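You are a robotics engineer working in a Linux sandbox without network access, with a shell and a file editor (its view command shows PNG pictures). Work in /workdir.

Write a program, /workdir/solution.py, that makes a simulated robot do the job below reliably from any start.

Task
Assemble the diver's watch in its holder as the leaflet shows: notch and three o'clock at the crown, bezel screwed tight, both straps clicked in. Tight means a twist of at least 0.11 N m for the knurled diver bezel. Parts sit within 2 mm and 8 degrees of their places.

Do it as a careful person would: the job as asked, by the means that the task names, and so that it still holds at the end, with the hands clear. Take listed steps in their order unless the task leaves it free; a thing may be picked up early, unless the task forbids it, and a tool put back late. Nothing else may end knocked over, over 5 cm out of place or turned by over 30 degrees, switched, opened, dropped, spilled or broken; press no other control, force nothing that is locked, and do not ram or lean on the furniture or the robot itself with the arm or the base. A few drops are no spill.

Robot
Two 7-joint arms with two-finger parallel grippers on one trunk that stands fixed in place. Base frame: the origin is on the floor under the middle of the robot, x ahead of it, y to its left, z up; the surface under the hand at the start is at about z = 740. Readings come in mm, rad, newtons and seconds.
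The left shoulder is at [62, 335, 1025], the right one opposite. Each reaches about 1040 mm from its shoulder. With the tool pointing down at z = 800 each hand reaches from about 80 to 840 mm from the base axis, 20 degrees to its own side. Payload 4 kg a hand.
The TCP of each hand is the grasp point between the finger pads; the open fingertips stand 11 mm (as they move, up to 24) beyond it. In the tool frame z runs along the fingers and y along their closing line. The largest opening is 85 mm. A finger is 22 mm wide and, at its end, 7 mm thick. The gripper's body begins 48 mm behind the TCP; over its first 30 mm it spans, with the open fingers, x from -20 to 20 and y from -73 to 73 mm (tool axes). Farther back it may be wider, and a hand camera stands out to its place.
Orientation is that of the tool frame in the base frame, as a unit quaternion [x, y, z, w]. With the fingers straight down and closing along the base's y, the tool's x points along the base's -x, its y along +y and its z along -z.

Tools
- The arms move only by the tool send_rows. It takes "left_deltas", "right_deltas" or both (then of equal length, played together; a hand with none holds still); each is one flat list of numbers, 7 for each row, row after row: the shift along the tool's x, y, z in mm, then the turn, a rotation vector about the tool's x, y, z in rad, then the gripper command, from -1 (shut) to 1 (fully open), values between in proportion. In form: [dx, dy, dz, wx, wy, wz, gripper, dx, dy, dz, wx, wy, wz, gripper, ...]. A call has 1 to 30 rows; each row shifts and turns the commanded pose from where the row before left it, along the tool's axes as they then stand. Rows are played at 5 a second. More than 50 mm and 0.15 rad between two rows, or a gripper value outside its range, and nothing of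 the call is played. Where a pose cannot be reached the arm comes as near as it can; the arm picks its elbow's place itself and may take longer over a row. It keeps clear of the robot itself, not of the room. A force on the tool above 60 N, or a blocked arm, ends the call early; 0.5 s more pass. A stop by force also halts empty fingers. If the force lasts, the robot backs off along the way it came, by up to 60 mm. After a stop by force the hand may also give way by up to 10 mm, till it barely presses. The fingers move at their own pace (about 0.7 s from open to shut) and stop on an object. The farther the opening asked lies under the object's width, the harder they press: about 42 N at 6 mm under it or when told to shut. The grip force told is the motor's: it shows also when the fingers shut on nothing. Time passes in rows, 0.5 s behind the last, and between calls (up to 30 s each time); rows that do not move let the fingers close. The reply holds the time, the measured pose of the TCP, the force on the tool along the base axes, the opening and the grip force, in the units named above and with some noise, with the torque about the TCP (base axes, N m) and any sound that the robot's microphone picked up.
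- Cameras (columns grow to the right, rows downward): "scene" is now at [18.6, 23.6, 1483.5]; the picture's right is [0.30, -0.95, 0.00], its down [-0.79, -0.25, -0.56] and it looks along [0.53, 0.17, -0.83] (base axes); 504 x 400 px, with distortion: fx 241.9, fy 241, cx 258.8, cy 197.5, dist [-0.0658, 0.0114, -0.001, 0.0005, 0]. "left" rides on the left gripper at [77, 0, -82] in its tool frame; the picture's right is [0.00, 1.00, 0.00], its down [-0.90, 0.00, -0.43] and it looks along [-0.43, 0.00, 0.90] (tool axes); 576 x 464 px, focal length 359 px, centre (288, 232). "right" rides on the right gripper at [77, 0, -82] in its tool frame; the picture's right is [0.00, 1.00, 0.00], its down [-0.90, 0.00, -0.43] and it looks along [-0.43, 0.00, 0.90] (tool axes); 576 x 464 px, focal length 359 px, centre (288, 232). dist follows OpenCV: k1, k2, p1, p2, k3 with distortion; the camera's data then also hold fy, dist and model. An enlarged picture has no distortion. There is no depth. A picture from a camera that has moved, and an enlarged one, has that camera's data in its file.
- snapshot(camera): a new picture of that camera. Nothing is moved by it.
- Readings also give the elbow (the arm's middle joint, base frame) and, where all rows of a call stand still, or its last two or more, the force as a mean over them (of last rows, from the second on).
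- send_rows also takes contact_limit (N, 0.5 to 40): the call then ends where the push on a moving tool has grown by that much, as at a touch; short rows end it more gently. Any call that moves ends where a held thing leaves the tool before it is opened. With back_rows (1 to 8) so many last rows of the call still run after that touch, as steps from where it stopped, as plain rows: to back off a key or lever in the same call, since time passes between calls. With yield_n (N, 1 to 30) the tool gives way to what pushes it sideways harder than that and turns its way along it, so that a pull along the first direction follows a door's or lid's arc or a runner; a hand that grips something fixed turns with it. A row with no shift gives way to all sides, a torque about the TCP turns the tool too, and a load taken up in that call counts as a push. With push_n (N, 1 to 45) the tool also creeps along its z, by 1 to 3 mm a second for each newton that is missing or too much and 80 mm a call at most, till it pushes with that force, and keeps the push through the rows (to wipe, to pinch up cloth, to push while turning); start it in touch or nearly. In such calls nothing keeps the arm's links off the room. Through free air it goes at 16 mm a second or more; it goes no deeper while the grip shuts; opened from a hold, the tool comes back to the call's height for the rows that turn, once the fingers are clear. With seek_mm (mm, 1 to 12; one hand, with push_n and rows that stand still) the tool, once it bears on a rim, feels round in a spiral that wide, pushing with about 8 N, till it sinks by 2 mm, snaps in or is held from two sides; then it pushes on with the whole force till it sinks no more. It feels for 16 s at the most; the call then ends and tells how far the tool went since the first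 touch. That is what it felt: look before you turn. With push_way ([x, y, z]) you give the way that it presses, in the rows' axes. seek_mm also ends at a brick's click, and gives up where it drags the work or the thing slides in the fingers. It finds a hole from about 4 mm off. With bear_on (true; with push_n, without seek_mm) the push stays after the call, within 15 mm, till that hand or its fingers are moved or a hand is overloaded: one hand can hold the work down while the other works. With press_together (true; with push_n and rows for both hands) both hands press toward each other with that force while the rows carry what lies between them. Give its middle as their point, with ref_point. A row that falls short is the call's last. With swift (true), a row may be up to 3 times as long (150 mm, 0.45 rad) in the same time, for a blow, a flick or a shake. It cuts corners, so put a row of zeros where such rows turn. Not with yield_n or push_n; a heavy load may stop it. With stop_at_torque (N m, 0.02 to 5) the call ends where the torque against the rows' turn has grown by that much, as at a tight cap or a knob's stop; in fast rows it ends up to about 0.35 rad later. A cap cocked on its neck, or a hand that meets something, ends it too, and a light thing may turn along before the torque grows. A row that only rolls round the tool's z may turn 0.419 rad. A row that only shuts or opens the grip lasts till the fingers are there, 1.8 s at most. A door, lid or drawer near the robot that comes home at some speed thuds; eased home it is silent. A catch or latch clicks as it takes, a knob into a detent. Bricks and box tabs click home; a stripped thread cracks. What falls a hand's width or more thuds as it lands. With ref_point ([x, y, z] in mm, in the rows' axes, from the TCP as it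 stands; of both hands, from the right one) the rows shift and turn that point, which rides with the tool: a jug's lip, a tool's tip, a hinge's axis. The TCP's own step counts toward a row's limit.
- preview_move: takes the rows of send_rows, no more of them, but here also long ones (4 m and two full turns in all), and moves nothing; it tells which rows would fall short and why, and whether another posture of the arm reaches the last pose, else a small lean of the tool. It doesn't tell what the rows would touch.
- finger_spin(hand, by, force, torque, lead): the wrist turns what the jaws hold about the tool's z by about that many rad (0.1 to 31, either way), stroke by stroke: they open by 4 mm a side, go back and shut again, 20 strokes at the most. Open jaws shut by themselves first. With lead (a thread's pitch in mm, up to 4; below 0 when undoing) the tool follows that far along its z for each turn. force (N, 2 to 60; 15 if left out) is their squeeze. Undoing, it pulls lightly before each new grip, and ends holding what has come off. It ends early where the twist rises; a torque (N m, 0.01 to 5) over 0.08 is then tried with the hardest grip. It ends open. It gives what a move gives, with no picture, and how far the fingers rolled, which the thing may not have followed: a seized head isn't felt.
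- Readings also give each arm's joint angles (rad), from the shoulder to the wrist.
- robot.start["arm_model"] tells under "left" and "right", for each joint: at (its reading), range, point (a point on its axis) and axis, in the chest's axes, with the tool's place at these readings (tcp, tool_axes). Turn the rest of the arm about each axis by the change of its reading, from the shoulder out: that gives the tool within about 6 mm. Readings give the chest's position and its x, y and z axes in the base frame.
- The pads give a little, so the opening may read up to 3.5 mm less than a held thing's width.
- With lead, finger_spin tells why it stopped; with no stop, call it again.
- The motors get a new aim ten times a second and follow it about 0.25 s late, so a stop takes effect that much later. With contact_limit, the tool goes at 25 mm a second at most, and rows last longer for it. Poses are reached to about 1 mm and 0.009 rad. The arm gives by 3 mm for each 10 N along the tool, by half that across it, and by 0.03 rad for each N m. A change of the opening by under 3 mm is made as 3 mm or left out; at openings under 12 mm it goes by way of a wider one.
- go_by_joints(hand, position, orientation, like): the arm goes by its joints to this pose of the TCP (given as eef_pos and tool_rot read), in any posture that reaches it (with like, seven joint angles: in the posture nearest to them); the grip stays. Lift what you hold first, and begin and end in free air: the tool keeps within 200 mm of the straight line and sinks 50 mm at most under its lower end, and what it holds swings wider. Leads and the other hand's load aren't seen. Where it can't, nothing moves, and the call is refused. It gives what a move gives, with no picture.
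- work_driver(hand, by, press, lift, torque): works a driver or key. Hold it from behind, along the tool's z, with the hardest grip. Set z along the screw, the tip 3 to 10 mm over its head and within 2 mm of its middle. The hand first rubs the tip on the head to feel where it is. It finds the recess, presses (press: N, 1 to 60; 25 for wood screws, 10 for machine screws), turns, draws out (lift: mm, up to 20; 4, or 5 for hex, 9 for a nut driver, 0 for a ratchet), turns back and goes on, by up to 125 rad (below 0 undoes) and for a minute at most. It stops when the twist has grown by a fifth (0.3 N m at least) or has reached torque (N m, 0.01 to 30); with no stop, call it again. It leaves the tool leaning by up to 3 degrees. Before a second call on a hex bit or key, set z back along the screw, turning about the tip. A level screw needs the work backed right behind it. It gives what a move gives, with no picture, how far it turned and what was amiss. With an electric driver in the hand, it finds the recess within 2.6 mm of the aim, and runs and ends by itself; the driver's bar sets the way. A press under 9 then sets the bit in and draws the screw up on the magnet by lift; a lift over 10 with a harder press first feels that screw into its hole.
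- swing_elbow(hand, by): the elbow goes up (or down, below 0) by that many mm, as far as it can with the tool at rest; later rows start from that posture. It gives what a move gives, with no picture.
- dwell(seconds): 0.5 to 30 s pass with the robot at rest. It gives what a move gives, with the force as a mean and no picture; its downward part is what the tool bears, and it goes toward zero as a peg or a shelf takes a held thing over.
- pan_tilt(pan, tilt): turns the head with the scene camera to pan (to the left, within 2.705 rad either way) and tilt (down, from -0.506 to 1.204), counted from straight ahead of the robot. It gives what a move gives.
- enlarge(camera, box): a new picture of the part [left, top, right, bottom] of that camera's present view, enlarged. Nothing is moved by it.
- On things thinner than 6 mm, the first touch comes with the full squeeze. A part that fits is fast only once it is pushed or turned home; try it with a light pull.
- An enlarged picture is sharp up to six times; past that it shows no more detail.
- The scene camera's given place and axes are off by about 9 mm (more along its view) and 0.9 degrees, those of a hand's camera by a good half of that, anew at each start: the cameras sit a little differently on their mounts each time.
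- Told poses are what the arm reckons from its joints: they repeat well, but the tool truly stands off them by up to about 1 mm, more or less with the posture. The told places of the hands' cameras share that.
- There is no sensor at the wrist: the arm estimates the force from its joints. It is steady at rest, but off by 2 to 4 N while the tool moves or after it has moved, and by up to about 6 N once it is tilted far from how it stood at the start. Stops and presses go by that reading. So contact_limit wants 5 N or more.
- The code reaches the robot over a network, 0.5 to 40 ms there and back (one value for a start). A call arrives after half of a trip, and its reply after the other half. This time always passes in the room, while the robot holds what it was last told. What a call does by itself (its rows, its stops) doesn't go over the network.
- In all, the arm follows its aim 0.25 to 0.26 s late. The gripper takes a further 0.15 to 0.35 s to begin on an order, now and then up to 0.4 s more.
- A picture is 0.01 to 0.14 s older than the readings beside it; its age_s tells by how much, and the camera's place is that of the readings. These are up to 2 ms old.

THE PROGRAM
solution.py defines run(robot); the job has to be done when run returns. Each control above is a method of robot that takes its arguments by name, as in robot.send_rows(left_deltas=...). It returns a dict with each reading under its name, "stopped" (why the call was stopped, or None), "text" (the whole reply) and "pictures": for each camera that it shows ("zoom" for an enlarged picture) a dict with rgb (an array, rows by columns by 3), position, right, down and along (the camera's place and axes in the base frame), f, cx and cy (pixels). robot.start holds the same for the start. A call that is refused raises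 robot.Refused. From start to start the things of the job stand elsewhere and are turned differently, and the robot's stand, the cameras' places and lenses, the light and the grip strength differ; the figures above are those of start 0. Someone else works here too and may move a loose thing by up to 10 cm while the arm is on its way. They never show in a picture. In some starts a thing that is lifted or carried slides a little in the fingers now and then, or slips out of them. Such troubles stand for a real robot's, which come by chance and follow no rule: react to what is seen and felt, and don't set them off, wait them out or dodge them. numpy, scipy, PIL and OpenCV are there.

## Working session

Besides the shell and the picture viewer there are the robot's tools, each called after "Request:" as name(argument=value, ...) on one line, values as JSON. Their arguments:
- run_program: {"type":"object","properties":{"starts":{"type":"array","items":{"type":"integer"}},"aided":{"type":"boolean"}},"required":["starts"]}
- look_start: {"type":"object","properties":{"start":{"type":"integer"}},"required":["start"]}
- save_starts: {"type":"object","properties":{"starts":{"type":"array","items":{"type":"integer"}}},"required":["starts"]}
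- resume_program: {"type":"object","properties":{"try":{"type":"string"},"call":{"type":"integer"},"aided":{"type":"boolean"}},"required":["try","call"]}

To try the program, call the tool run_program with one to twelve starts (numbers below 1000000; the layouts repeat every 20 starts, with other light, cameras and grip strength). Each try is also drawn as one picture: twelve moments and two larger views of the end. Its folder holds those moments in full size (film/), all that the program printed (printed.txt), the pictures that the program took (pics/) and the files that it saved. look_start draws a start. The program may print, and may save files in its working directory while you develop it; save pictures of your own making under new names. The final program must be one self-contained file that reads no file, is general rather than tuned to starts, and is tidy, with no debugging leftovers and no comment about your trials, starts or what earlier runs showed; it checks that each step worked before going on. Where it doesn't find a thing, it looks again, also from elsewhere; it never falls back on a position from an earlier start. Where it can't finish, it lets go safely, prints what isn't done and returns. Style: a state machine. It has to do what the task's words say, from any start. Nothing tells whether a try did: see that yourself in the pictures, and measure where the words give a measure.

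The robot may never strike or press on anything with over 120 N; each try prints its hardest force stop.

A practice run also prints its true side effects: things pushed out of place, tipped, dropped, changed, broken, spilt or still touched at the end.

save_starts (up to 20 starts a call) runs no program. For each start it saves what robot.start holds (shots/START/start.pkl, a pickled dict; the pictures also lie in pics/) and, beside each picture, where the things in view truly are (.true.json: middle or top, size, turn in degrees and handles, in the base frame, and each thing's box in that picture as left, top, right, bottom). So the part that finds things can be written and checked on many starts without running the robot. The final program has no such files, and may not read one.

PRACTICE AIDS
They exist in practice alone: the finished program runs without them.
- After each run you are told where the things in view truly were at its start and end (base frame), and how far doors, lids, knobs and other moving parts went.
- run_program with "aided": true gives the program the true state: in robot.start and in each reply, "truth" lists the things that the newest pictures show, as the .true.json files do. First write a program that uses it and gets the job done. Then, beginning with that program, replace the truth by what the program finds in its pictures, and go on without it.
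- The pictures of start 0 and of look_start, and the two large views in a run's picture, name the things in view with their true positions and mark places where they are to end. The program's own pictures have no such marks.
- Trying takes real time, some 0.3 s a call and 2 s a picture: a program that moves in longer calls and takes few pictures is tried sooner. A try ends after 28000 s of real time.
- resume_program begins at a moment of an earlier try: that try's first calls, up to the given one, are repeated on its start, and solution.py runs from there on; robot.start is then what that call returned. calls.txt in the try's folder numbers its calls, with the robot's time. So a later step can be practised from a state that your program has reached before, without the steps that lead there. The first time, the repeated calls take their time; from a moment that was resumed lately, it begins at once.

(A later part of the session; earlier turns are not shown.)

View /workdir/runs/085_start262/film.png

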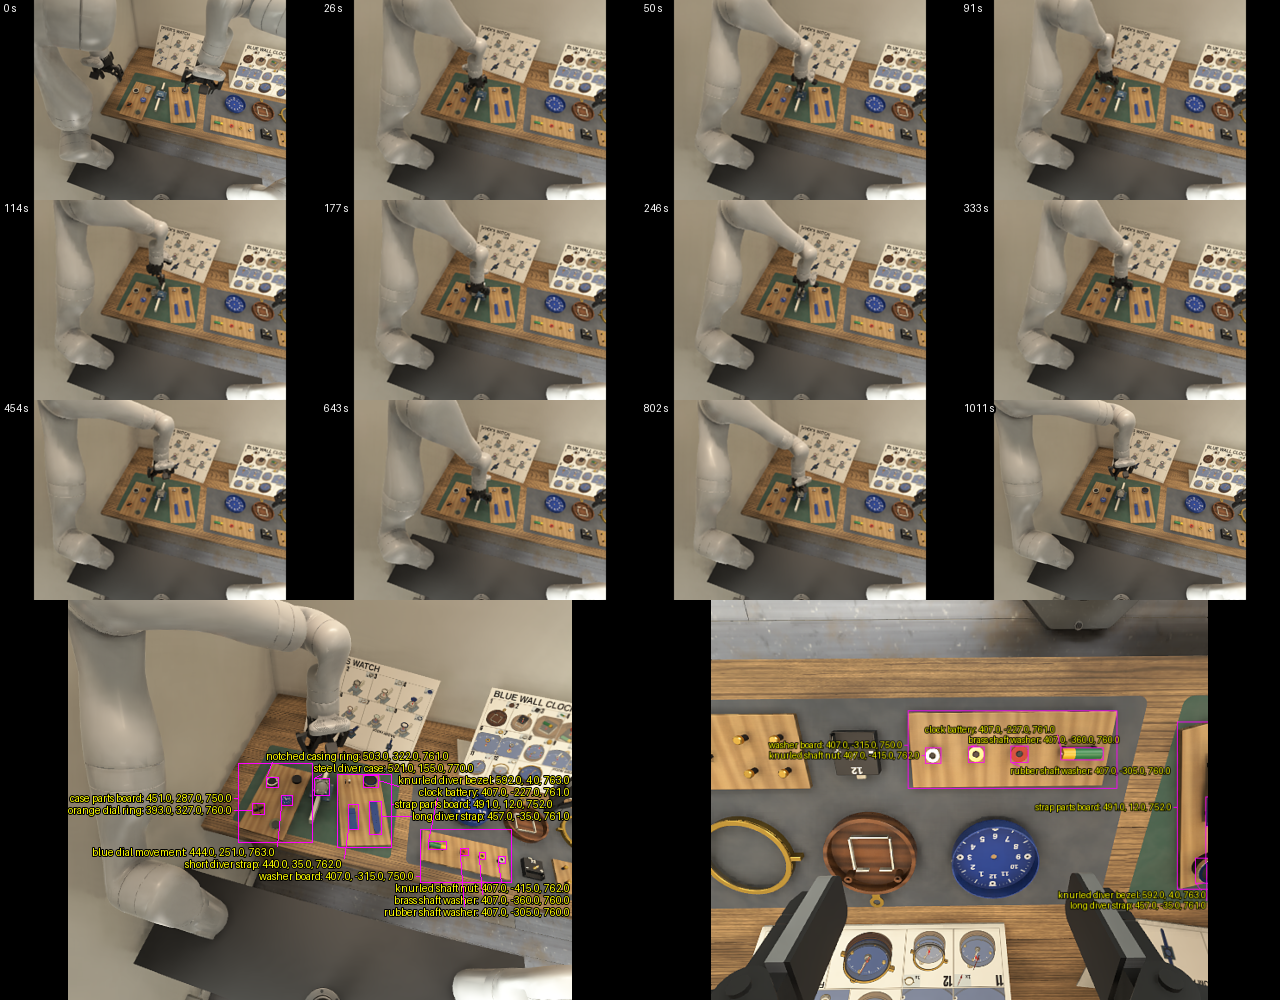

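```bash
cd /workdir; sed -n 1,520p src/e_job.py
```

```text
# ---------------------------------------------------------------- the job

class State(Enum):
    """For each part: FIND, PICK, one way of putting it, CHECK, then perhaps one way of fastening it."""
    FIND_HOLDER = auto()
    CALIBRATE = auto()
    SURVEY = auto()
    FIND = auto()
    STIR = auto()
    PICK = auto()
    SHOVE = auto()
    DRAG = auto()
    SET_ASIDE = auto()
    TURN_OVER = auto()
    SET_DOWN = auto()
    SLIDE_IN = auto()
    LAY_ON = auto()
    CHECK = auto()
    FEEL = auto()
    CENTRE = auto()
    TIGHTEN = auto()
    SQUARE = auto()
    CLICK = auto()
    NEXT = auto()
    REVIEW = auto()
    NUDGE = auto()
    RECOVER = auto()
    GIVE_UP = auto()
    LEAVE = auto()
    END = auto()


@dataclass(eq=False)
class Waist:
    """A way for the fingers to close on a part, in its own frame."""
    at: tuple                    # the point between them, at the height up to which they touch it
    side: float                  # where the camera stands, square to their closing line
    width: float
    cost: float = 0.0
    ahead: float = 0.0           # how far from that point, towards the camera, their middle stands
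    pitch: float = 0.0           # pitched, their corners pinch what is too flat for their ends
    spread: float = 0.0          # how far apart the points lie at which one of them touches
    proper: bool = True          # so held, the part can be taken to its seat or turned over
    upturned: bool = False       # the fingers come from the part's underside


@dataclass(eq=False)
class Step:
    thing: Thing
    seat: tuple                  # where it belongs, in the frame of the case
    waists: list                 # the usual one first
    depth: float                 # how far below a waist the fingertips should go
    put: State
    fasten: State = State.NEXT
    proud: float = 0.0           # how far above its seat it rests until it is fastened
    inside: bool = False         # it lies inside the case, where the fingers cannot follow it
    squeeze: float = 2.8         # by how much the fingers are told to close beyond its width

    @property
    def width(self):
        return self.waists[0].width


@dataclass
class Grip:
    tool: Pose
    width: float
    part: Pose                   # how the part stands once the fingers have closed
    laid: Pose                   # how it is laid down if the grip does not do for taking it to its seat, else None
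    waist: Waist = None          # without one, the fingers shut on its faces
    grounded: bool = False       # the fingertips go down until they touch
    room: float = 9.0            # by how much wider the fingers are open on their way down


def diameters(width, z, first=0, sides=range(-45, 135, 15), cost=0):
    return [Waist((0, 0, z), first + side, width, cost + abs(side) / 8 + 3 * abs(ahead), ahead)
            for side in sorted(sides, key=abs) for ahead in (0, 7, -7)]


def pinches(width, z):
    return [Waist((0, 0, z), side, width, 40, pitch=45) for side in range(0, 180, 15)]


def walls(inner, outer, z):
    """With one finger inside a ring."""
    chord = math.sqrt(inner ** 2 - 11 ** 2)
    return [Waist(turn(z=side) @ [0, sign * (outer + chord) / 2, z], side, outer - chord, 20, spread=22, proper=False)
            for side in range(0, 360, 12) for sign in (-1, 1)]


def crossways(width, taper, ys):
    return [Waist((0, y, 3.4), 90, width - taper * abs(y - ys[0]), abs(y - ys[0]) / 10) for y in ys]


def ends(*places):
    """With the fingers partly beyond a strap's end, at each (y, width), the best first."""
    return [Waist((0, y, 3.4), 90, width, 16 + 2 * rank, proper=False) for rank, (y, width) in enumerate(places)]


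def from_below(waists, z=0.0):
    return [replace(waist, at=(-waist.at[0], waist.at[1], z), side=-waist.side, upturned=True) for waist in waists]


def either_way(waists):
    return waists + from_below(waists)


STEPS = [
    Step(CASE, (0, 0, 0), diameters(46.3, 6.7, 90, [0]) + diameters(42.2, 11.3, cost=8) + walls(19.45, 21.1, 11.3)
         + from_below(diameters(46.3, 0, 90, range(-30, 31, 15)), 1.7), 3.7, State.SET_DOWN),
    Step(RING, (0, 0, 2), either_way(diameters(37.7, 5.25) + walls(15.1, 19, 5.25)), 3.4, State.SET_DOWN, inside=True),
    Step(MOVEMENT, (0, 0, 2.2), diameters(38, 5.5) + from_below(diameters(29, 0)), 3.4, State.SET_DOWN, inside=True),
    Step(CROWN, (19.4, 0, 0.2), [Waist((7.15, 0, 4.9), side, 8.3, side / 9, sign * ahead, proper=ahead == 9)
                                 for side, sign in ((0, 1), (180, -1)) for ahead in (9, 0, -7)]
         + [Waist((0.25, 0, 4.9), side, 21.3, 10, ahead, proper=False) for side in (-90, 90) for ahead in (0, 7, -7)],
         3.3, State.SLIDE_IN, State.NUDGE),
    Step(DIAL_RING, (0, 0, 7.8), diameters(37.7, 2) + pinches(37.7, 2) + walls(17.1, 18.95, 2),
         3.8, State.SET_DOWN, inside=True),
    Step(CRYSTAL, (0, 0, 9.9), diameters(38.3, 2.65) + pinches(38.3, 2.65), 3.5, State.SET_DOWN, inside=True),
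    Step(BEZEL, (0, 0, 6.9), either_way(diameters(46.5, 5.7) + walls(17.85, 23.3, 6.5)),
         4.2, State.LAY_ON, State.TIGHTEN, proud=1.5),
    Step(SHORT_STRAP, (0, 68.5, 2.1), either_way(crossways(23.4, 0.04, [-25.5, -14, -2, 12]))
         + ends((-38, 23.9), (24, 20.6), (-48, 24), (40, 22), (47, 22)),
         5.4, State.LAY_ON, State.CLICK, proud=1.2, squeeze=6.5),
    Step(LONG_STRAP, (0, -81.25, 2.1), either_way(crossways(23.4, 0.036, [38.25, 24, 10, -4, -18, -32]))
         + ends((51, 23.9), (60, 24), (-44, 20.4), (-52, 20)),
         5.4, State.LAY_ON, State.CLICK, proud=1.2, squeeze=5)]
CROWN_STEP = STEPS[3]
SURVEY_ORDER = [BEZEL, DIAL_RING, RING, CASE, LONG_STRAP, SHORT_STRAP, MOVEMENT, CROWN, CRYSTAL]

OUTLOOKS = [(450, 180, 1200), (380, 250, 1160), (400, 30, 1160), (560, 60, 1160), (560, 280, 1160)]
BENCH = np.array([(-220, -340), (165, 270)])          # round the holder, clear of leaflet, wall and other work
STAND, BOARD_TOP, MAT = -5, -15, -24  # heights count from the holder's top
LEVELS = (STAND, BOARD_TOP, MAT, 2, 11)               # what a part may lie on; the last two are a rail and the case
CLEAR = 21.0                          # what is this far above the holder's top passes over everything
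BITE, LEAST_BITE = 2.7, 1.5           # how far the fingers should reach below a brim, and have to
RIM = 11.9                            # fingertips this far above it just clear the open case
BEZEL_WIDTH, BEZEL_GRIP = 46.5, 8.6
CROWN_END, CASE_PLAY = 30.3, 1.1
SIDEWAYS_GIVE = 0.3                   # how far the fingertips go aside as they press down hard
SHOVE = 28.0                          # how far a board may be pushed aside
MAX_TROUBLES = 12
MEETING = np.array([480.0, -50.0, TABLE_Z + 160])     # where the hands meet


class Assembly:
    def __init__(self, robot):
        self.robot, self.arm, self.helper = robot, Arm(robot, "left"), Arm(robot, "right")
        self.steps = list(STEPS)
        self.outlook = None           # from where the first wide views were taken
        self.overview = None          # those views
        self.homes = {}               # where they show each part
        self.calibrated = False
        self.holder = None            # poses in the base frame
        self.case = None
        self.part = None
        self.places = {}              # where each part may be, the likeliest first
        self.boards = []              # (board, pose)
        self.shoved = []              # the boards that have been pushed aside
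        self.grip = None
        self.grips_tried = []         # the tool's poses in grips that have failed
        self.held = None              # the part's pose in the tool frame while it is held
        self.lost_at = None           # about where the part was when it slipped out
        self.stray = None             # where the wide views show something that was not there at first
        self.placed = False           # the part has been let go at its seat
        self.troubles = 0             # what has gone wrong with this part so far
        self.tries = Counter()        # how often each state has been entered for this part

    def run(self, state=State.FIND_HOLDER):
        while state is not State.END:
            self.tries[state] += 1
            try:
                state = getattr(self, state.name.lower())()
            except (Trouble, self.robot.Refused) as trouble:
                print(f"{state.name}, {self.step.thing.name if self.steps else 'watch'}: {trouble}")
                self.troubles += 1
                if state in (State.GIVE_UP, State.LEAVE):
                    state = State.LEAVE if state is State.GIVE_UP else State.END
                else:
                    state = State.GIVE_UP if self.troubles > MAX_TROUBLES else State.RECOVER

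    @property
    def step(self):
        return self.steps[0]

    @property
    def seat(self):
        return (self.case or self.holder) * Pose(self.step.seat)

    @property
    def rest(self):
        """Where the part lies once it is let go, before it is fastened."""
        return self.seat.shifted(UP * self.step.proud)

    @property
    def outwards(self):
        """The way from the case to a strap's seat. It is zero for the other parts, and at the end."""
        return self.case.R[:, 1] * np.sign(self.step.seat[1] if self.steps else 0)

    @property
    def watch(self):
        """The parts that are in place, with their poses."""
        return [(step.thing, self.case * Pose(step.seat)) for step in STEPS if step not in self.steps]

    @property
    def onwards(self):
        """What to do with the part that is in the hand."""
        return State.SET_ASIDE if self.grip.laid else State.TURN_OVER if self.grip.part.upturned else self.step.put

    @property
    def bench(self):
        return self.holder.p[:2] + BENCH

    def relief(self):
        """The heights of all that is known, bar the part itself and the stand that it lies on."""
        bodies = [(thing.solids, pose) for thing, pose in [(HOLDER, self.holder), *self.watch]]
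        bodies += [([box(-x, x, -y, y, 0, step.thing.height + 3)], pose) for step in self.steps[1:]
                   for (x, y), pose in zip([step.thing.covers], self.places[step.thing])]
        for board, pose in self.boards:
            stands = [(solids, pose * Pose((*at, 0))) for at, solids in board.values()]
            bodies += [(BOARD, pose)] + [stand for stand in stands if math.dist(stand[1].p, self.part.p) > 5]
        return Relief(self.holder.p + UP * MAT, bodies)

    # ------------------------------------------------------------ moving and looking

    def lowest(self, tool):
        """The height of the lowest point of the fingers and of what they hold, with the tool at a pose."""
        points = finger_ends(self.arm.width)
        if self.held is not None:
            points = np.r_[points, outline(self.step.thing.solids, self.held, UP, 3)[0]]
        return tool(points)[:, 2].min()

    def travel_over(self, goal):
        """Up, then across to above a pose of the tool, clear of everything."""
        arm, clear = self.arm, self.holder.p[2] + CLEAR
        arm.rise(clear - 1 - self.lowest(arm.aim))
        margin = 0
        if self.held is None:
            arm.opening, margin = 85.0, tip_length(0) - tip_length(arm.width)
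        arm.cross_to(goal.shifted(UP * max(0, clear + margin - self.lowest(goal))))

    def travel(self, tips, side):
        self.travel_over(self.arm.over(tips, side, 0))

    def reach_down(self, tips, side):
        """Bring the shut fingers to a point from above."""
        self.travel(tips, side)
        self.arm.open_to(0)
        self.arm.move(self.arm.over(tips, side, 0), step=5, contact_limit=12)

    def touch(self, above, side, lowest):
        """The height of what the shut fingers meet between a point and the lowest height."""
        self.reach_down(above, side)
        self.arm.feel(-UP, self.arm.tips[2] - lowest + 2, 5)
        if self.arm.tips[2] < lowest:
            raise Trouble("the fingers met nothing")
        return self.arm.tips[2]

    def views_of(self, point, side, size):
        """Two views of a point. The hand steps aside towards the holder, and stays aside if it holds a part."""
        azimuth = self.arm.azimuth(point)
        side = azimuth + np.clip(wrap(side - azimuth), -WRIST_TURN + 10, WRIST_TURN - 10)
        axes = turn(z=side)
        across = math.copysign(40, (self.holder.p - point) @ axes[:, 1])
        views = []
        for aside in ((-45, across, 0), (0, 0, 0) if self.held is None else (-45, -across, 0)):
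            self.travel(np.minimum(point + axes @ aside, [np.inf, self.bench[1, 1], np.inf]), side)
            views.append(self.arm.look(point, size))
        return views

    def look_again(self, outlook):
        """Take wide views and seek the part in them, wherever nothing else is known to be."""
        thing, taken = self.step.thing, [(HOLDER, self.holder), *self.watch]
        taken += [(step.thing, pose) for step in self.steps[1:] for pose in self.places[step.thing][:1]]
        if thing.clear:                       # it looks much like an empty stand
            taken += [(other, pose * Pose((*at, 0))) for board, pose in self.boards
                      for other, (at, _) in board.items() if other is not thing]
        views, middle, changed = self.arm.look_down_from(outlook), [*outlook[:2], self.holder.p[2]], None
        if outlook == self.outlook:
            gone = [(step.thing, pose) for step in STEPS if step not in self.steps[1:]
                    for pose in self.homes[step.thing]]
            changed, self.stray = changes(self.overview, views, middle, gone + self.watch)
        self.places.update(survey(views, [thing], middle, taken, self.bench, changed))
        if self.lost_at:
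            self.places[thing].insert(1, self.lost_at)
            self.lost_at = None

    def inspect(self, guess):
        """The part's pose if it lies near a guess, or None. It is sought on a stand first, then lying anyhow."""
        thing, levels = self.step.thing, self.holder.p[2] + np.array(LEVELS)
        side, leans = self.step.waists[0].side, [(0, 0)] + thing.leans
        if thing.round or thing.key:
            square = [pose.yaw for board, pose in self.boards if thing in board] or [self.holder.yaw]
            guess = guess.facing(self.arm.azimuth(guess.p) - side if self.arm.lean(guess.p) else square[0])
        span = 30 if self.troubles else 20
        views = self.views_of(guess([0, 0, thing.top]), guess.yaw + side, 2 * (thing.reach + span) - 10)
        pose, met = locate(views, thing, guess, span, levels[:1], leans[:1], self.watch)
        if self.troubles or met < 1.3 * thing.sure or pose.tilt > 4 or abs(pose.p[2] - levels[0]) > 2.5:
            for half_turn in (0, 180) if self.troubles and self.step.fasten is State.CLICK else (0,):
                found = locate(views, thing, guess.facing(guess.yaw + half_turn), span, levels, leans, self.watch)
                pose, met = max((pose, met), found, key=lambda result: result[1])
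        if self.troubles and thing in UNDERSIDES:
            back, back_met = locate(views, UNDERSIDES[thing], guess, span, levels, leans, self.watch)
            if back_met > max(1.2 * met, thing.sure):
                return back.flipped(thing.height)
        if met < thing.sure:
            return None
        if thing is CASE:
            pose = pose.facing(wrap(pose.yaw + 50, 180) - 50)
            self.travel(pose([50, 0, 0]), pose.yaw)
            if not hole_is_ahead(self.arm.look(pose([0, 0, 5]), 55), pose):
                pose = pose.facing(pose.yaw + 180)
        level = levels[np.abs(levels - pose.p[2]).argmin()]
        if abs(level - pose.p[2]) < 2.5 and pose.tilt < 4:
            pose = fit_level(views, thing, pose.shifted(UP * (level - pose.p[2]) / 2), self.watch)[0]
            pose.p[2] = level
        return pose

    def measure_case(self, views=None):
        """Find where the case stands in the play that the holder gives it."""
        views = views or self.views_of(self.holder([0, 0, 6]), self.holder.yaw, 75)
        others = dict(self.watch[1:])
        body = CLOSED_CASE if others.pop(BEZEL, None) else CASE
        if self.placed and self.case:
            others[self.step.thing] = self.rest
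        pose, met = fit_level(views, body, self.case or self.holder, others.items())
        free, free_met = fit(views, body, pose, (1.5, 1.5, 2.5, 4, 4, 2), others.items())
        lifted = free_met > 1.25 * met and (free.p[2] - self.holder.p[2] > 2.2 or free.tilt > 3.5)
        missing = met < CASE.sure or not self.watch and tint(views, CASE, pose) < LEAST_TINT
        if missing or lifted or np.linalg.norm(pose.p - self.holder.p) > 2.5:
            raise Trouble("the case is not seated in the holder")
        self.case = pose

    def measure_hold(self):
        """Look how the part sits in the fingers now."""
        arm, thing = self.arm, self.step.thing
        self.need_hold()
        expected = arm.tool * self.held
        view = arm.look(expected([0, 0, thing.top / 2]), 2 * thing.reach + 22)
        fingertips = Pose(arm.tips, arm.tool.R)
        (pose, met), (slid, slid_met) = (fit([view], thing, expected, doubt, about=fingertips) for doubt in
                                         ((0.3, 0.15, 0.1, 0.3, 1.5, 1), (3, 0.2, 2, 0.5, 8, 5)))
        if slid_met > 1.2 * met:
            pose, met = slid, slid_met
        if met > thing.sure:
            self.held = arm.tool.inverse() * pose

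    def need_hold(self):
        if not self.arm.holds:
            raise Trouble("it has slipped out of the fingers")

    def carry_to(self, target):
        """Bring the part above a pose, and return the tool's pose that puts it there."""
        self.travel_over(target * self.held.inverse())
        self.measure_hold()
        return target * self.held.inverse()

    def let_go(self):
        self.need_hold()
        self.arm.open_to(self.grip.width + 8)
        self.held, self.placed = None, True
        return State.CHECK

    # ------------------------------------------------------------ getting ready

    def find_holder(self):
        self.helper.park()
        self.holder, self.arm.camera.mount = None, self.arm.told_mount
        self.outlook = OUTLOOKS[self.troubles % len(OUTLOOKS)]
        self.overview = self.arm.look_down_from(self.outlook)
        self.arm.camera.gain[:] = 105 / np.mean([view.raw for view in self.overview])
        places = survey(self.overview, [HOLDER], [*self.outlook[:2], TABLE_Z - MAT], [])[HOLDER]
        if not places:
            raise Trouble("the holder is not in sight")
        self.holder = places[0]
        return State.CALIBRATE

    def calibrate(self):
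        """Learn how the camera sits on the hand from views of the holder, and the height by touching it."""
        arm, first, sightings = self.arm, self.holder, []
        for side, aside in ((0, (0, 0, 70)), (0, (-60, 45, 45)), (90, (0, 0, 45)), (90, (-50, -45, 110)),
                            (-90, (0, 0, 110)), (-90, (-60, 45, 45)), (-90, (0, 0, 35))):
            self.travel(self.holder.p + turn(z=side) @ aside, side)
            view = arm.look(self.holder([0, 0, -10]), 125)
            attitudes = [turn(z=self.holder.yaw + swing) for swing in (-3, 0, 3)]
            guesses = []
            for z in (-8, 0, 8) if len(sightings) < 3 else (0,):
                found = zip(search(view, HOLDER, self.holder([0, 0, HOLDER.top + z]), 25, attitudes), attitudes)
                (top, _), attitude = max(found, key=lambda result: result[0][1])
                guesses.append(Pose(top - UP * HOLDER.top, attitude))
            seen, met = max((fit([view], HOLDER, guess, (2, 2, 5, 1, 1, 2)) for guess in guesses),
                            key=lambda result: result[1])
            if met > HOLDER.sure:
                sightings.append((view, view.eye, seen))
                self.holder, miss = calibrate(arm.camera, arm.told_mount, first, sightings)
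            if not sightings:
                raise Trouble("that is not the holder")
        if len(sightings) < 6 or miss > 0.5:
            raise Trouble("the views of the holder do not agree")
        self.holder = self.holder.level()
        higher = self.touch(self.holder.p + UP * 15, self.holder.yaw, self.holder.p[2] - 15) - self.holder.p[2]
        self.holder = self.holder.shifted(UP * higher)
        arm.camera.mount = arm.camera.mount.shifted(-UP * higher)
        balance(sightings[-1][0], self.holder)
        self.calibrated, self.troubles = True, 0
        return State.SURVEY

    def survey(self):
        """Note where the first wide views show the parts, and from that where their boards and stands are."""
        middle = [*self.outlook[:2], self.holder.p[2]]
        self.places = survey(self.overview, SURVEY_ORDER, middle, [(HOLDER, self.holder)], self.bench)
        poses = [board_under(self.places, board, self.holder.p[2] + STAND) for board in BOARDS]
        self.boards = [(board, pose) for board, pose in zip(BOARDS, poses) if pose]
        for board, pose in self.boards:
            for thing, (at, _) in board.items():
                stand = pose * Pose((*at, 0))
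                elsewhere = [place for place in self.places[thing] if math.dist(place.p, stand.p) > 20]
                self.places[thing] = [stand] + elsewhere
        self.homes = {thing: places[:1] for thing, places in self.places.items()}
        return State.FIND

    # ------------------------------------------------------------ one part

    def find(self):
        step, self.placed = self.step, False
        for outlook in [None, *OUTLOOKS]:
            if outlook:
                self.look_again(outlook)
            while self.places[step.thing]:
                self.part = self.inspect(self.places[step.thing].pop(0))
                if self.part:
                    self.places[step.thing].insert(0, self.part.level())
                    if self.tries[State.RECOVER] > self.tries[State.CLICK] > 1:
                        self.part = self.part.flipped(step.thing.top)       # a strap looks much the same upside down
                    may_do = self.tries[State.CENTRE] < 4 if step.inside else not self.tries[State.CHECK]
                    self.placed = may_do and math.dist(self.part.p[:2], self.seat.p[:2]) < 5
                    return State.CHECK if self.placed else State.PICK
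            if self.stray is not None and outlook and self.tries[State.STIR] < 3:
                return State.STIR
        print(f"The {step.thing.name} is nowhere to be seen.")
        return State.GIVE_UP

    def stir(self):
        """What looks like no part may be one that stands on end: sweep over that place to make it lie down."""
        spot, self.stray = self.stray, None
        self.part = Pose(spot)
        relief, first = self.relief(), -90 + 45 * self.tries[State.STIR]
        spot = on_level(np.array(self.outlook), spot, relief.under(spot) + 5)
        if (spot[:2] > self.bench[0]).all() and (spot[:2] < self.bench[1]).all():
            lane = faces([box(-15, 15, -30, 30, 0, 0)], 1)
            heights = {side: max(relief.under(Pose(spot, turn(z=side))(lane)).max() + 2, spot[2] + 7)
                       for side in range(first - 90, first + 90, 15)}
            side = min(heights, key=lambda side: heights[side] + abs(side - first) / 50)
            across = turn(z=side) @ [0, 20, 0]
            self.reach_down([*(spot - across)[:2], heights[side]], side)
            self.arm.shift(2 * across, step=5, contact_limit=6, may_stop=True)
        return State.FIND

    def grips(self, part, relief):
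        """The ways to take the part by a waist that leave room for the fingers, each with its cost."""
        arm, step, azimuth = self.arm, self.step, self.arm.azimuth(part.p)
        for waist, room in itertools.product(step.waists, (9, 4)):
            along, across, _ = (part.R @ turn(z=waist.side)).T
            swing = bearing_of(across) - 90 - azimuth
            swing = wrap(swing - 90, 180) + 90 if waist.pitch else wrap(swing)
            slope = abs(across[2]) + abs(along[2]) * waist.spread / waist.width
            if (waist.upturned != part.upturned or not (20 if waist.pitch else -WRIST_TURN) < swing < WRIST_TURN
                    or slope > np.interp(waist.width, (10, 23, 37), (1, 0.55, 0.2))):
                continue
            tips = part(waist.at) + turn(z=azimuth + swing) @ [waist.ahead, 0, -step.depth - slope * waist.width / 2]
            width = waist.width * math.hypot(*across[:2])
            tool = arm.over(tips, azimuth + swing, width, waist.pitch)
            higher, cramped = (relief.lift(tool(finger_ends(width, opening))) for opening in (room, 17))
            wrist = tips - WRIST_TO_TIPS * tool.R[:, 2]
            if step.depth - higher < LEAST_BITE or waist.pitch and (arm.lean(wrist) or wrist[0] > self.bench[1, 0]):
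                continue
            proper = waist.proper and slope < 0.08 and part.tilt < (20 if step.thing is CROWN else 6)
            laid = None if proper else part.level() if step.thing is CROWN and waist.proper else part
            shallow = step.depth - higher < BITE
            awkward = abs(swing - 75) / 3 if waist.pitch else max(0, abs(swing) - 120) / 2 + 110 * shallow
            tight = 4 * higher + 3 * min(cramped - higher, 5) + 4 * (9 - room)
            cost = waist.cost + awkward + tight + 100 * slope + 60 * (not proper)
            yield cost, Grip(tool.shifted(UP * higher), width, part, laid, waist, higher > 0, room)

    def face_grips(self, part, relief):
        """The same for a thin part that leans: the closing fingers stand it up and hold it by its faces."""
        step, normal = self.step, part.R[:, 2] * np.sign(part.R[2, 2])
        hinge = unit(np.cross(UP, normal))
        if not step.thing.round:
            hinge = part.R[:, 1] * np.sign(part.R[:, 1] @ hinge)
        fall = np.cross(hinge, normal) * step.width
        run, lean = fall * [1, 1, 0], math.degrees(math.atan2(-fall[2], math.hypot(*fall[:2])))
        width, side = 1.5 * np.linalg.norm(run) + 2 * step.thing.height, closing_along(bearing_of(hinge) + 90)
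        for at in sorted({waist.at for waist in step.waists if not waist.spread}) if step.thing.height < 5 else ():
            foot = part(at) + fall / 2
            tool = self.arm.over(foot - run / 4 + UP * max(6, -fall[2] - 13), side, 0)
            tool = tool.shifted(UP * relief.lift(tool(finger_ends(0, width + 9)) - UP))
            bite = (foot - fall - tool([0, 0, tip_length(width)]))[2]
            if bite > 2:
                stood, laid = (Pose(foot, turn(*hinge * (angle - lean))) * Pose(-foot) * part for angle in (90, 65))
                yield 140 - 2 * bite + abs(at[1]) / 5, Grip(tool, width, stood, laid)

    def best_grip(self):
        """The cheapest grip, counting against those that are like one that has failed. None if all are poor."""
        relief, options = self.relief(), [(200 - 30 * len(self.grips_tried) + 50 * self.tries[State.DRAG], None)]
        for cost, grip in itertools.chain(self.grips(self.part, relief), self.face_grips(self.part, relief)):
            alike = sum(math.dist(grip.tool.p, other.p) < 8 and abs(wrap(grip.tool.yaw - other.yaw, 180)) < 25
                        for other in self.grips_tried)
            options.append((cost + 100 * alike, grip))
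        return min(options, key=lambda option: option[0])[1]

    def pick(self):
        arm, step, grip = self.arm, self.step, self.best_grip()
        if not grip:
            return State.SHOVE
        self.grip, waist, part = grip, grip.waist, grip.part
        self.grips_tried.append(grip.tool)
        self.travel_over(grip.tool)
        arm.open_to(grip.width + grip.room)
        arm.move(grip.tool.shifted(UP * 5), step=5, contact_limit=8)
```

```bash
cd /workdir; sed -n 520,951p src/e_job.py
```

```text
        arm.move(grip.tool.shifted(UP * 5), step=5, contact_limit=8)
        arm.land(grip.tool.shifted(UP * 0.6 * grip.grounded))
        if grip.grounded:
            arm.shift(-UP * SMALL_STEP)
        arm.open_to(grip.width - step.squeeze if waist else 0)
        if waist and (not arm.holds or arm.width > grip.width + 2.5):
            raise Trouble("the fingers did not get hold of it")
        self.grips_tried, arm.heard = [], ""
        if not grip.laid and (step.thing is BEZEL or waist.pitch):      # any turn will do that suits the hand
            part = part.facing(grip.tool.yaw + (self.seat.yaw - arm.azimuth(self.seat.p) - 75 if waist.pitch else 0))
        self.held = arm.tool.inverse() * part
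        if self.onwards is step.put:
            square = turn(x=-math.degrees(math.asin(self.held.R[1, 2]))) @ self.held.R
            self.held = Pose(self.held(waist.at) * [1, 0, 1] - square @ waist.at, square)
        return self.onwards

    def shove(self):
        """If the part has fallen beside a board, push that a little way off, with the shut fingers at its edge."""
        arm, thing, relief = self.arm, self.step.thing, self.relief()
        points = outline(thing.solids, self.part, UP, 3)[0]
        board, pose = min(self.boards, key=lambda each: math.dist(each[1].p, self.part.p), default=(None, self.part))
        x, y, z = pose.local(points).T
        beside = (np.abs(x) < BOARD_HALF[0] + 18) & (np.abs(y) < BOARD_HALF[1] + 10)
        if not board or board in self.shoved or z.min() > -11 or not beside.any():
            return State.DRAG
        sign, side = np.sign(x.mean()), closing_along(pose.yaw)
        for lever in sorted(range(-128, 129, 8), key=lambda lever: abs(lever) + 100 * (lever * y.mean() < 0)):
            tips = pose([sign * (BOARD_HALF[0] + 12), lever, -14])
            free = not relief.lift(arm.over(tips, side, 0)(finger_ends(0, 4)))
            if free and math.dist(tips, self.part.p) > thing.reach + 16:
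                self.shoved.append(board)
                self.reach_down(tips, side)
                arm.shift(pose.R[:, 0] * -sign * (SHOVE + 5), step=4, may_stop=True, contact_limit=15)
                share = (pose.local(arm.tips)[0] - sign * (BOARD_HALF[0] + 7)) / (lever ** 2 + BOARD_HALF[1] ** 2)
                shoved = pose * Pose((share * BOARD_HALF[1] ** 2, 0, 0), turn(z=-math.degrees(share * lever)))
                self.boards[self.boards.index((board, pose))] = board, shoved
                for other in set(board) - {thing}:
                    self.places[other] = [shoved * pose.inverse() * place for place in self.places[other]]
                self.grips_tried = []
                return State.FIND
        return State.DRAG

    def pushes(self, flat, relief):
        """The free ways to push the part, from behind or by its hole: cost, the tips' start and way, its goal."""
        thing, shares = self.step.thing, np.linspace(0, 1, 12)[:, None, None]
        body = flat(np.r_[faces(thing.solids, 2), [(0, y * thing.covers[1], 0) for y in (-1, 1)]])
        edges = outline(thing.solids, self.part, UP, 2)[0]
        hollow, slender = all(getattr(solid, "inner", 0) for solid in thing.solids), thing.reach > 3 * min(thing.covers)
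        for bearing in flat.yaw + np.arange(0, 360, 90 if slender else 15):
            along, across, _ = turn(z=bearing).T
            behind = flat.p - along * (((flat.p - body) @ along).max() + (11 if thing.height < 4.5 else 17))
            starts = [flat.p] * hollow + [behind + aside * across for aside in (0, 5, -5, 9, -9, 15, -15)]
            for way in along * np.arange(20, 120, 12)[:, None]:
                steps = relief.under(body + shares * way) - flat.p[2]
                if np.diff((steps > 2).sum(1)).max() > 1:
                    break
                goal = flat.shifted(way - 7 * along)
                goal.p[2] = relief.under(goal.p)
                for rank, (x, y, _) in enumerate(starts):
                    tips = self.arm.over([x, y, relief.ground], closing_along(bearing), 0)(finger_ends(0, 2))
                    start = np.array([x, y, relief.ground + relief.lift(tips + shares * way)])
                    away = np.linalg.norm((edges - start)[:, :2], axis=1)
                    if start[2] + LEAST_BITE < edges[away < away.min() + 4, 2].max():
                        yield 3 * rank + np.linalg.norm(way) + 50 * np.abs(steps).mean(), start, way, goal
                        break

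    def drag(self):
        """Push a part that is hemmed in to where the fingers have room, or at least to somewhere else."""
        arm, thing, relief = self.arm, self.step.thing, self.relief()
        heights = outline(thing.solids, self.part, UP, 3)[0][:, 2]
        flat = Pose([*self.part.p[:2], max(heights.min(), relief.ground)], self.part.level().R)
        pushes = sorted(self.pushes(flat, relief), key=lambda push: push[0])
        if not pushes or self.tries[State.DRAG] > 7:
            self.places[thing].pop(0)
            raise Trouble("there is no room for the fingers")
        good = (push for push in pushes if any(cost < 110 for cost, _ in self.grips(push[-1], relief)))
        _, start, way, goal = next(good, pushes[(self.tries[State.DRAG] - 1) % len(pushes)])
        side = closing_along(bearing_of(way))
        self.reach_down([*start[:2], heights.max() + 5], side)
        arm.feel(-UP, arm.tips[2] - start[2] + 2, 5)
        if arm.tips[2] > start[2] + LEAST_BITE:
            raise Trouble("the fingers do not get down beside it")
        arm.land(arm.over([*start[:2], max(arm.tips[2], start[2] - 0.5) + 0.8], side, 0), within=1)
        arm.shift(way, step=4, may_stop=True, contact_limit=20)
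        self.places[thing], self.grips_tried = [goal, self.part.level()], []
        return State.FIND

    def free_spot(self, hand, tool, part):
        """The shift that takes a held part to the nearest place where it lies flat and can be taken again."""
        step, relief, waist = self.step, self.relief(), self.step.waists[0]
        (half_x, half_y), span = np.add(step.thing.covers, 3), step.width / 2 + 18
        flat = Pose([*part.p[:2], outline(step.thing.solids, part, UP, 3)[0][:, 2].min()], part.level().R)
        body = flat(faces([box(-half_x, half_x, -half_y, half_y, 0, 0)], 2)) - flat.p
        regrip = flat * Pose((*waist.at[:2], 0), turn(z=waist.side))
        hands = np.r_[tool(finger_ends(hand.width, 15)), regrip(faces([box(-14, 14, -span, span, 0, 0)], 2))] - flat.p
        x, y = grid(self.holder.p[0] - 110, self.holder.p[0] + 130, self.holder.p[1] - 260, self.holder.p[1] + 220, 5)
        under, beside = (relief.under(np.c_[x, y][:, None] + points[:, :2]) for points in (body, hands))
        spots = np.c_[x, y, under.max(1)]
        uneven = np.ptp(under, 1) + (beside - np.maximum(hands[:, 2], 0) - spots[:, 2:]).max(1, initial=0)
        leans = np.abs([(self.arm.lean(spot), hand.lean(spot)) for spot in spots]).max(1)
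        off_board = np.interp(spots[:, 2] - self.holder.p[2], (MAT, BOARD_TOP, STAND), (1, 0, 100))
        wrists = spots - flat.p + tool.p - WRIST_TO_TIPS * tool.R[:, 2]
        near_wall = np.maximum(wrists[:, :2] - [self.bench[1, 0], self.arm.shoulder[1]], 0).sum(1)
        costs = np.linalg.norm(spots - part.p, axis=1) + 300 * (leans + uneven + off_board + near_wall)
        return spots[costs.argmin()] - flat.p

    def lay_down(self, hand, tool, part):
        """Take a part, held as by that tool, to a free place, lower it until it bears, and let go."""
        shift = self.free_spot(hand, tool, part)
        goal = tool.shifted(shift + UP * 7)
        hand.rise(self.holder.p[2] + CLEAR + 5 - hand.tips[2])
        hand.cross_to(goal.shifted(UP * 45))
        hand.move(goal, step=5, contact_limit=8)
        hand.feel(-UP, 25, 2.5)
        hand.relax()
        hand.open_to(hand.width + 9)
        self.places[self.step.thing].insert(0, part.level().shifted(shift))

    def set_aside(self):
        """Lay a part that leant or was hemmed in on a free place, to take it properly from there."""
        self.arm.rise(self.holder.p[2] + CLEAR - self.lowest(self.arm.aim))
        self.lay_down(self.arm, self.grip.laid * self.held.inverse(), self.grip.laid)
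        self.held = None
        if self.tries[State.SET_ASIDE] > 3:
            raise Trouble("it does not come to lie flat")
        return State.FIND

    def second_grip(self):
        """How the other hand can take the part from the far side: a tool pose in the part's frame, and the width."""
        step, options = self.step, []
        for waist, half_turn in itertools.product(step.waists, (0, 180)):
            if waist.upturned != self.grip.waist.upturned and not (waist.ahead or waist.pitch or waist.spread):
                axes = turn(z=waist.side + half_turn) @ (np.eye(3) if waist.upturned else DOWN)
                tool = Pose(waist.at, axes) * Pose((0, 0, step.depth - tip_length(waist.width)))
                theirs, ours = (self.held * tool)(finger_ends(waist.width, 12)), finger_ends(self.arm.width, 12)
                gap = cdist(theirs, ours).min()
                score = min(gap, 15) + (self.arm.aim * self.held * tool).R[0, 0] - waist.cost / 10
                options.append((score, tool, waist.width))
        return max(options, key=lambda option: option[0])[1:]

    def hand_over(self):
        """Hold the part out to the other hand, which takes it from the far side. Returns its pose in that hand."""
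        arm, helper = self.arm, self.helper
        arm.cross_to(Pose(MEETING, turn(z=-90) @ turn(y=-90) @ DOWN @ turn(z=-45)))
        self.need_hold()
        taking, width = self.second_grip()
        goal, helper.opening = arm.tool * self.held * taking, width + 12
        helper.cross_to(goal * Pose((0, 0, -90)))
        helper.move(goal * Pose((0, 0, -10)), step=10)
        helper.feel(goal.R[:, 2], 11, 3)
        helper.open_to(width - self.step.squeeze - 2)
        if not helper.holds:
            helper.open_to(width + 12)
            raise Trouble("the other hand did not get hold of it")
        arm.open_to(arm.width + 12)
        self.held = None
        return taking.inverse()

    def turn_over(self):
        """Pass the part to the other hand, which then has it right way up, and have that lay it down."""
        arm, helper = self.arm, self.helper
        self.travel_over(arm.waiting_by(MEETING))
        try:
            helper.cross_to(helper.waiting_by(MEETING))
            held = self.hand_over()
        finally:
            arm.stand_up(MEETING)
            helper.stand_up(MEETING)
        try:
            self.lay_down(helper, helper.aim, helper.aim * held)
        finally:
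            helper.open_to(helper.width + 9)
            helper.park()
        self.tries[State.CLICK] = 0
        if self.tries[State.TURN_OVER] > 3:
            raise Trouble("it does not come to lie right way up")
        return State.FIND

    def set_down(self):
        """Lower the part as far as the fingers can go with it, and let it drop the rest."""
        arm, step = self.arm, self.step
        goal = self.carry_to(self.seat.shifted(UP * 0.3))
        if step.inside:
            tips = goal([(*at, tip_length(arm.width)) for at in corners(11, arm.width / 2)])
            goal = goal.shifted(UP * max(0, self.holder.p[2] + RIM - tips[:, 2].min()))
        arm.move(goal.shifted(UP * 8), step=6, rest=0)
        arm.land(goal)
        return self.let_go()

    def slide_in(self):
        """Line the crown's stem up with the hole, and push it in until the knob meets the case."""
        arm, outwards, run_up = self.arm, self.case.R[:, 0], 17.5
        goal = self.carry_to(self.seat.shifted(outwards * run_up))
        arm.move(goal.shifted(3 * outwards), step=5, contact_limit=12)
        arm.land(goal, back=outwards)
        arm.feel(-outwards, run_up + 4, 3.5)
        if self.seat.local((arm.tool * self.held).p)[0] > 1.5:
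            arm.move(goal.shifted(3 * outwards), step=4)
            raise Trouble("the stem does not go into its hole")
        arm.shift(outwards * ((arm.tool.p - arm.aim.p) @ outwards - 0.5), step=4)
        return self.let_go()

    def lay_on(self):
        """Lower the part until it bears on the case. A strap comes in at a slant, past the bezel's edge."""
        arm = self.arm
        back = unit(UP + 0.3 * self.outwards)
        above, width = self.rest.shifted(5 * back), arm.width
        goal = self.carry_to(above)
        arm.move(goal.shifted(5 * back), step=6, rest=0)
        arm.land(goal, back=back, askew=0.35)
        if arm.width > width + 2:             # squashed rubber has sprung back
            self.measure_hold()
            arm.land(above * self.held.inverse(), back=back, askew=0.35)
        arm.feel(-back, 9, 3)
        at = self.grip.waist.at
        if self.rest.local(arm.tool(self.held(at)))[2] - at[2] > 1.2:
            raise Trouble("it catches on the case")
        arm.relax()
        return self.let_go()

    def check(self):
        """Look whether the part has come to rest at its seat."""
        step = self.step
        between = (self.seat.p + self.holder.p) / 2 + UP * 6
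        views = self.views_of(between, self.holder.yaw, 70 + math.hypot(*step.seat[:2]))
        self.places[step.thing].insert(0, self.seat)
        try:
            self.measure_case(views)
        finally:
            self.placed = False
        if step.thing is CASE and not hole_is_ahead(views[-1], self.case):
            raise Trouble("the crown's hole is on the wrong side")
        if step.thing is CASE or step.thing.clear:
            return State.FEEL if step.thing.clear else State.NEXT
        self.part, met = find_near(views, step.thing, self.rest, (1, 0, 0) if step.thing is CROWN else UP, self.watch)
        off = self.rest.inverse() * self.part
        if met < step.thing.sure or tint(views, step.thing, self.part) < LEAST_TINT:
            raise Trouble("it is not at its seat")
        if step.thing is CROWN:
            self.placed = math.hypot(*off.p[1:]) < 3
        else:
            self.placed = np.linalg.norm(off.p) < (1.8 if step.inside else 2.5) and off.tilt < 3.5 and abs(off.yaw) < 6
        if not self.placed:
            if not step.inside or self.tries[State.CENTRE] > 3:
                raise Trouble("it lies askew")
            self.placed = True
            return State.CENTRE
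        if step.fasten is State.CLICK and not self.is_square and self.tries[State.SQUARE] < 5:
            return State.SQUARE
        if step.fasten is State.CLICK and abs(off.yaw) > 0.6 + 0.12 * self.tries[State.CENTRE]:
            return State.CENTRE
        return step.fasten

    def feel(self):
        """The clear crystal cannot be told from the rings under it, so feel whether it is there, and how high."""
        top = self.seat([0, 0, self.step.thing.top])
        if self.touch(top + UP * 8.5, self.holder.yaw, top[2] - 1.5) < top[2] + 0.7:
            return State.NEXT
        if self.tries[State.CENTRE] > 5:
            raise Trouble("it lies askew")
        self.part, self.placed = self.seat.shifted(turn(z=90 * self.tries[State.CENTRE])[:, 0]), True
        return State.CENTRE

    def centre(self):
        """Close the fingers round the part's seat: that lines up a strap, and makes a part drop in from the rim."""
        arm, step, off = self.arm, self.step, self.part.p - self.case.p
        if step.inside:
            side = closing_along(bearing_of(off))
            tips, width, room = self.case([0, 0, RIM]), step.width, 40
        else:
            tips, side, width, room = self.seat.p + 15 * self.outwards - UP, self.case.yaw + 90, 20.5, 11
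        self.travel(tips, side)
        arm.open_to(width + room)
        arm.move(arm.over(tips + UP * 5, side, width), step=5, contact_limit=12)
        arm.land(arm.over(tips, side, width))
        arm.open_to(width)
        arm.open_to(width + 8)
        return State.CHECK

    def tighten(self):
        """Screw the bezel down in strokes that keep clear of the crown, until it takes a firm twist."""
        arm, step, tips = self.arm, self.step, self.case([0, 0, BEZEL_GRIP])
        start, end = (arm.over(tips, self.holder.yaw + swing, step.width) for swing in (48, -48))
        self.travel(tips, start.yaw)
        snug, idle = False, []
        for _ in range(24):
            arm.open_to(step.width + 8)
            idle.append(arm.twist)
            arm.land(start, within=0.5)
            idle.append(arm.twist)
            if not snug:
                arm.open_to(step.width - step.squeeze - 0.7)
                snug = arm.move(end, turn_step=5.7, may_stop=True, stop_at_torque=0.2)
                continue
            arm.open_to(step.width - 10)
            twists = [0] * 8                  # a single reading is too noisy to go by
            for angle in range(3, 96, 3):
                arm.move(Pose(start.p, turn(z=-angle) @ start.R), rest=2)
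                twists.append(arm.twist - np.mean(idle))
                if np.mean(twists[-3:]) > 0.28 or np.mean(twists[-8:]) > 0.22:
                    arm.move(Pose(start.p, turn(z=4.5 - angle) @ start.R))
                    arm.open_to(step.width + 8)
                    return State.NEXT
            snug = False
        raise Trouble("the bezel does not get tight")

    @property
    def is_square(self):
        """The case stands straight, and against the pins opposite the next strap, so that a click cannot turn it."""
        return (abs(wrap(self.case.yaw - self.holder.yaw)) < 0.7
                and math.dist(self.case.p, self.holder.p - CASE_PLAY * self.outwards) < 0.7)

    def square(self):
        """Take the watch by its bezel and set it straight in the play that the holder gives it."""
        arm = self.arm
        self.measure_case()
        for _ in range(3):
            if self.is_square:
                break
            tips = self.holder([0, 0, BEZEL_GRIP]) - (CASE_PLAY + 1.5) * self.outwards
            arm.open_to(BEZEL_WIDTH + 8)
            arm.land(arm.over(self.case([0, 0, BEZEL_GRIP]), self.case.yaw, BEZEL_WIDTH))
            arm.open_to(BEZEL_WIDTH - 3)
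            arm.move(arm.over(tips, self.holder.yaw, BEZEL_WIDTH))
            arm.open_to(BEZEL_WIDTH + 8)
            self.measure_case()
        return State.NUDGE if not self.steps else State.CHECK if self.placed else State.FIND

    def click(self):
        """Press the strap's end down between the lugs, leaning on the bezel so that the case cannot tip."""
        arm, side, outwards, across = self.arm, self.case.yaw + 90, self.outwards, self.case.R[:, 0]
        above, slant = self.case.p + outwards * 36 + UP * 10, 0.35 + 0.1 * min(self.tries[State.CLICK], 3)
        self.reach_down(above + UP * 3, side)
        arm.land(arm.over(above, side, 0))
        arm.move(rest=2)
        course, idle, push, leaning = arm.tips, arm.force, np.zeros(3), False
        for _ in range(18):
            if "snap" in arm.heard or push[2] > 46:
                break
            inwards = np.clip((max(5, slant * (push[2] + 4)) - push @ outwards) / 1.5, -2, 3)
            aside = np.clip((0.25 * push + 2.5 * (course - arm.tips)) @ across, -1, 1)
            arm.shift(-UP * SMALL_STEP - outwards * inwards + across * aside, rest=2)
            push = arm.force - idle
            if not leaning and push @ outwards > 3:                     # from here on, a drag would turn the case
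                course, leaning = arm.tips - SIDEWAYS_GIVE * across, True
        arm.move(Pose(arm.tool.p + outwards, arm.aim.R), step=4)
        if "snap" not in arm.heard:
            self.placed = False
            raise Trouble("it does not click in")
        return State.NEXT

    def next(self):
        self.steps.pop(0)
        self.placed, self.troubles, self.tries, self.grips_tried, self.stray = False, 0, Counter(), [], None
        return State.SQUARE if BEZEL in dict(self.watch) else State.FIND

    # ------------------------------------------------------------ the whole watch

    def nudge(self):
        """Push the crown home with the edge of the shut fingers, and draw back slowly so that it does not sag."""
        arm, outwards = self.arm, self.case.R[:, 0]
        home = self.case([CROWN_END + 11, 0, 2])
        self.reach_down(home + 14 * outwards, self.case.yaw)
        goal = arm.over(home, self.case.yaw, 0)
        arm.move(goal.shifted(3 * outwards), step=2.5)
        arm.feel(-outwards, 14, 5)
        out = self.holder.local(arm.tips)[0] - 11 - CROWN_END + CASE_PLAY
        arm.move(goal.shifted(3 * outwards), step=0.4, rest=2)
        if out < -3:
            self.steps, self.placed = self.steps or [CROWN_STEP], False
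            raise Trouble("the crown is not in the case")
        if out > 1.5:
            raise Trouble("the crown does not go home")
        self.measure_case()
        return State.NEXT if self.steps else State.REVIEW

    def review(self):
        """Nothing holds the crown in, so look whether it has stayed."""
        views = self.views_of(self.holder([10, 0, 6]), self.holder.yaw, 80)
        self.measure_case(views)
        others = dict(self.watch)
        seat = others.pop(CROWN)
        crown, met = find_near(views, CROWN, seat, (1, 0, 0), others.items())
        if met < CROWN.sure or tint(views, CROWN, crown) < LEAST_TINT or np.linalg.norm(crown.p - seat.p) > 1.5:
            raise Trouble("the crown is not at its seat")
        print("The watch is assembled.")
        return State.LEAVE

    # ------------------------------------------------------------ trouble and ending

    def recover(self):
        """Get the hand free, and choose where to take up the work again."""
        arm = self.arm
        behind = arm.set_out - arm.tool.p
        arm.relax()
        if not self.calibrated:
            return State.FIND_HOLDER
        if not self.steps:
            return State.NUDGE
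        if self.held is not None and arm.holds:
            if self.tries[self.step.put] in (4, 8):                     # a fresh grip may do better
                self.grip.laid = self.grip.laid or self.grip.part
            if self.case and self.onwards is self.step.put:
                self.measure_case()
            return self.onwards
        if self.held is not None:
            late = unit(behind) * min(35, np.linalg.norm(behind))       # a loss is noticed a moment later
            self.lost_at, self.held = (arm.tool * self.held).level().shifted(late), None
            self.lost_at.p[2] = self.holder.p[2] + STAND
            self.places[self.step.thing], self.placed = [], True        # it may have fallen into its seat
        arm.open_to(max(arm.opening, self.step.width + 8))
        arm.unwind()
        return State.CHECK if self.placed else State.FIND

    def give_up(self):
        """Put back what the hand holds."""
        arm = self.arm
        print("Not done:", ", ".join(step.thing.name for step in self.steps) or "the last look at the crown")
        arm.relax()
        if self.held is not None and arm.holds:
            arm.move(self.carry_to(self.part), step=4, may_stop=True, contact_limit=8)
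        return State.LEAVE

    def leave(self):
        arm = self.arm
        arm.open_to(max(arm.opening, arm.width + 8))
        arm.rise(TABLE_Z + 170 - arm.tips[2])
        return State.END


def run(robot):
    Assembly(robot).run()
```

```bash
cd /workdir; ls runs/085_start262/pics | grep png | tr '\n' ' '; cat src/b_things.py | sed -n 1,176p | grep -n -A14 "^CASE\|^HOLDER\|^def case\|HOLDER_SOLIDS" | cut -c1-140 | head -70
```

```text
000_left.png 000_right.png 000_scene.png 006_zoom.png 007_zoom.png 008_zoom.png 009_zoom.png 010_zoom.png 011_zoom.png 016_zoom.png 018_zoom.png 022_zoom.png 025_zoom.png 032_zoom.png 036_zoom.png 038_zoom.png 057_zoom.png 060_zoom.png 064_zoom.png 090_zoom.png 093_zoom.png 101_zoom.png 103_zoom.png 108_zoom.png 109_zoom.png 110_zoom.png 111_zoom.png 112_zoom.png 113_zoom.png 118_zoom.png 120_zoom.png 125_zoom.png 147_zoom.png 156_zoom.png 158_zoom.png 165_zoom.png 167_zoom.png 171_zoom.png 190_zoom.png 193_zoom.png 197_zoom.png 217_zoom.png 219_zoom.png 223_zoom.png 243_zoom.png 245_zoom.png 249_zoom.png 268_zoom.png 270_zoom.png 274_zoom.png 280_zoom.png 282_zoom.png 285_zoom.png 287_zoom.png 290_zoom.png 292_zoom.png 297_zoom.png 298_zoom.png 299_zoom.png 300_zoom.png 301_zoom.png 302_zoom.png 306_zoom.png 308_zoom.png 313_zoom.png 336_zoom.png 338_zoom.png 341_zoom.png 356_zoom.png 358_zoom.png 362_zoom.png 384_zoom.png 386_zoom.png 390_zoom.png 397_zoom.png 398_zoom.png 399_zoom.png 400_zoom.png 401_zoom.png 402_zoom.png 406_zoom.png 408_zoom.png 413_zoom.png 47:HOLDER = Thing(
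48-    "holder",
49-    [box(-22.25, 22.25, -22.25, 22.25, -18.2, -0.2), box(-35.75, 35.75, -35.75, 35.75, -24, -17.8), *RAILS,
50-     *[Tube(0, radius, low, high, at) for at in PINS for radius, low, high in ((3, 0, 4.8), (1.5, 6.2, 6.2))],
51-     *[Tube(0, radius, z, z, at) for at in SCREWS for radius, z in ((3.65, -16.5), (2.65, -15.7))]],
52-    top=2, covers=(38, 60), plain=0.14, sure=0.25,
53-    tints=[("pale", [RAILS[0]], [box(13, 19, 42, 97, 2, 2), box(-19, -13, 42, 97, 2, 2), box(-15, 15, 103, 122, 2, 2)]),
54-           ("pale", [RAILS[1]], [box(13, 19, -122, -42, 2, 2), box(-19, -13, -122, -42, 2, 2)])])
55-
56:CASE = Thing(
57-    "case",
58-    [Tube(19.45, 20.6, 1.8, 10.55), Tube(20.15, 21.2, 6.7, 11.3), Tube(19.8, 23.4, 1.7, 6.7), Tube(0, 21, 0, 1.8),
59-     *[box(x - 1.27, x + 1.27, y - 6.1, y + 6.1, 1.3, 6.4) for x, y in corners(13.84, 23.1)],
60-     box(-12.7, 12.7, 21.5, 28.8, 1, 1.85), box(-12.7, 12.7, -28.8, -21.5, 1, 1.85)],
61-    top=8, covers=(26, 32), plain=0.28, leans=ROUND_LEANS,
62-    tints=[("pale", flat_ring(0, 22, 8), [box(27, 32, -20, 20, 8, 8), box(-32, -27, -20, 20, 8, 8)])],
63-    key=[line((x + side, y - 4), (x + side, y + 4), 6.4) for x, y in corners(13.84, 25) for side in (-1.27, 1.27)])
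64-
65-RING = Thing(
66-    "casing ring", [Tube(15.1, 19, 0, 5.25)],
67-    top=5.25, covers=(21, 21), plain=0.35, leans=ROUND_LEANS, sure=0.35, round=True,
68-    tints=[("pale", flat_ring(15.6, 18.5, 5.25), flat_ring(0, 10, 5.25) + flat_ring(22, 25, 5.25))],
69-    key=[line((14.8, y), (18.7, y), 5.25) for y in (-3.35, 3.35)],
70-    blank=[line((x, -2.5), (x, 2.5), 5.25) for x in (15, 18.9)])
```

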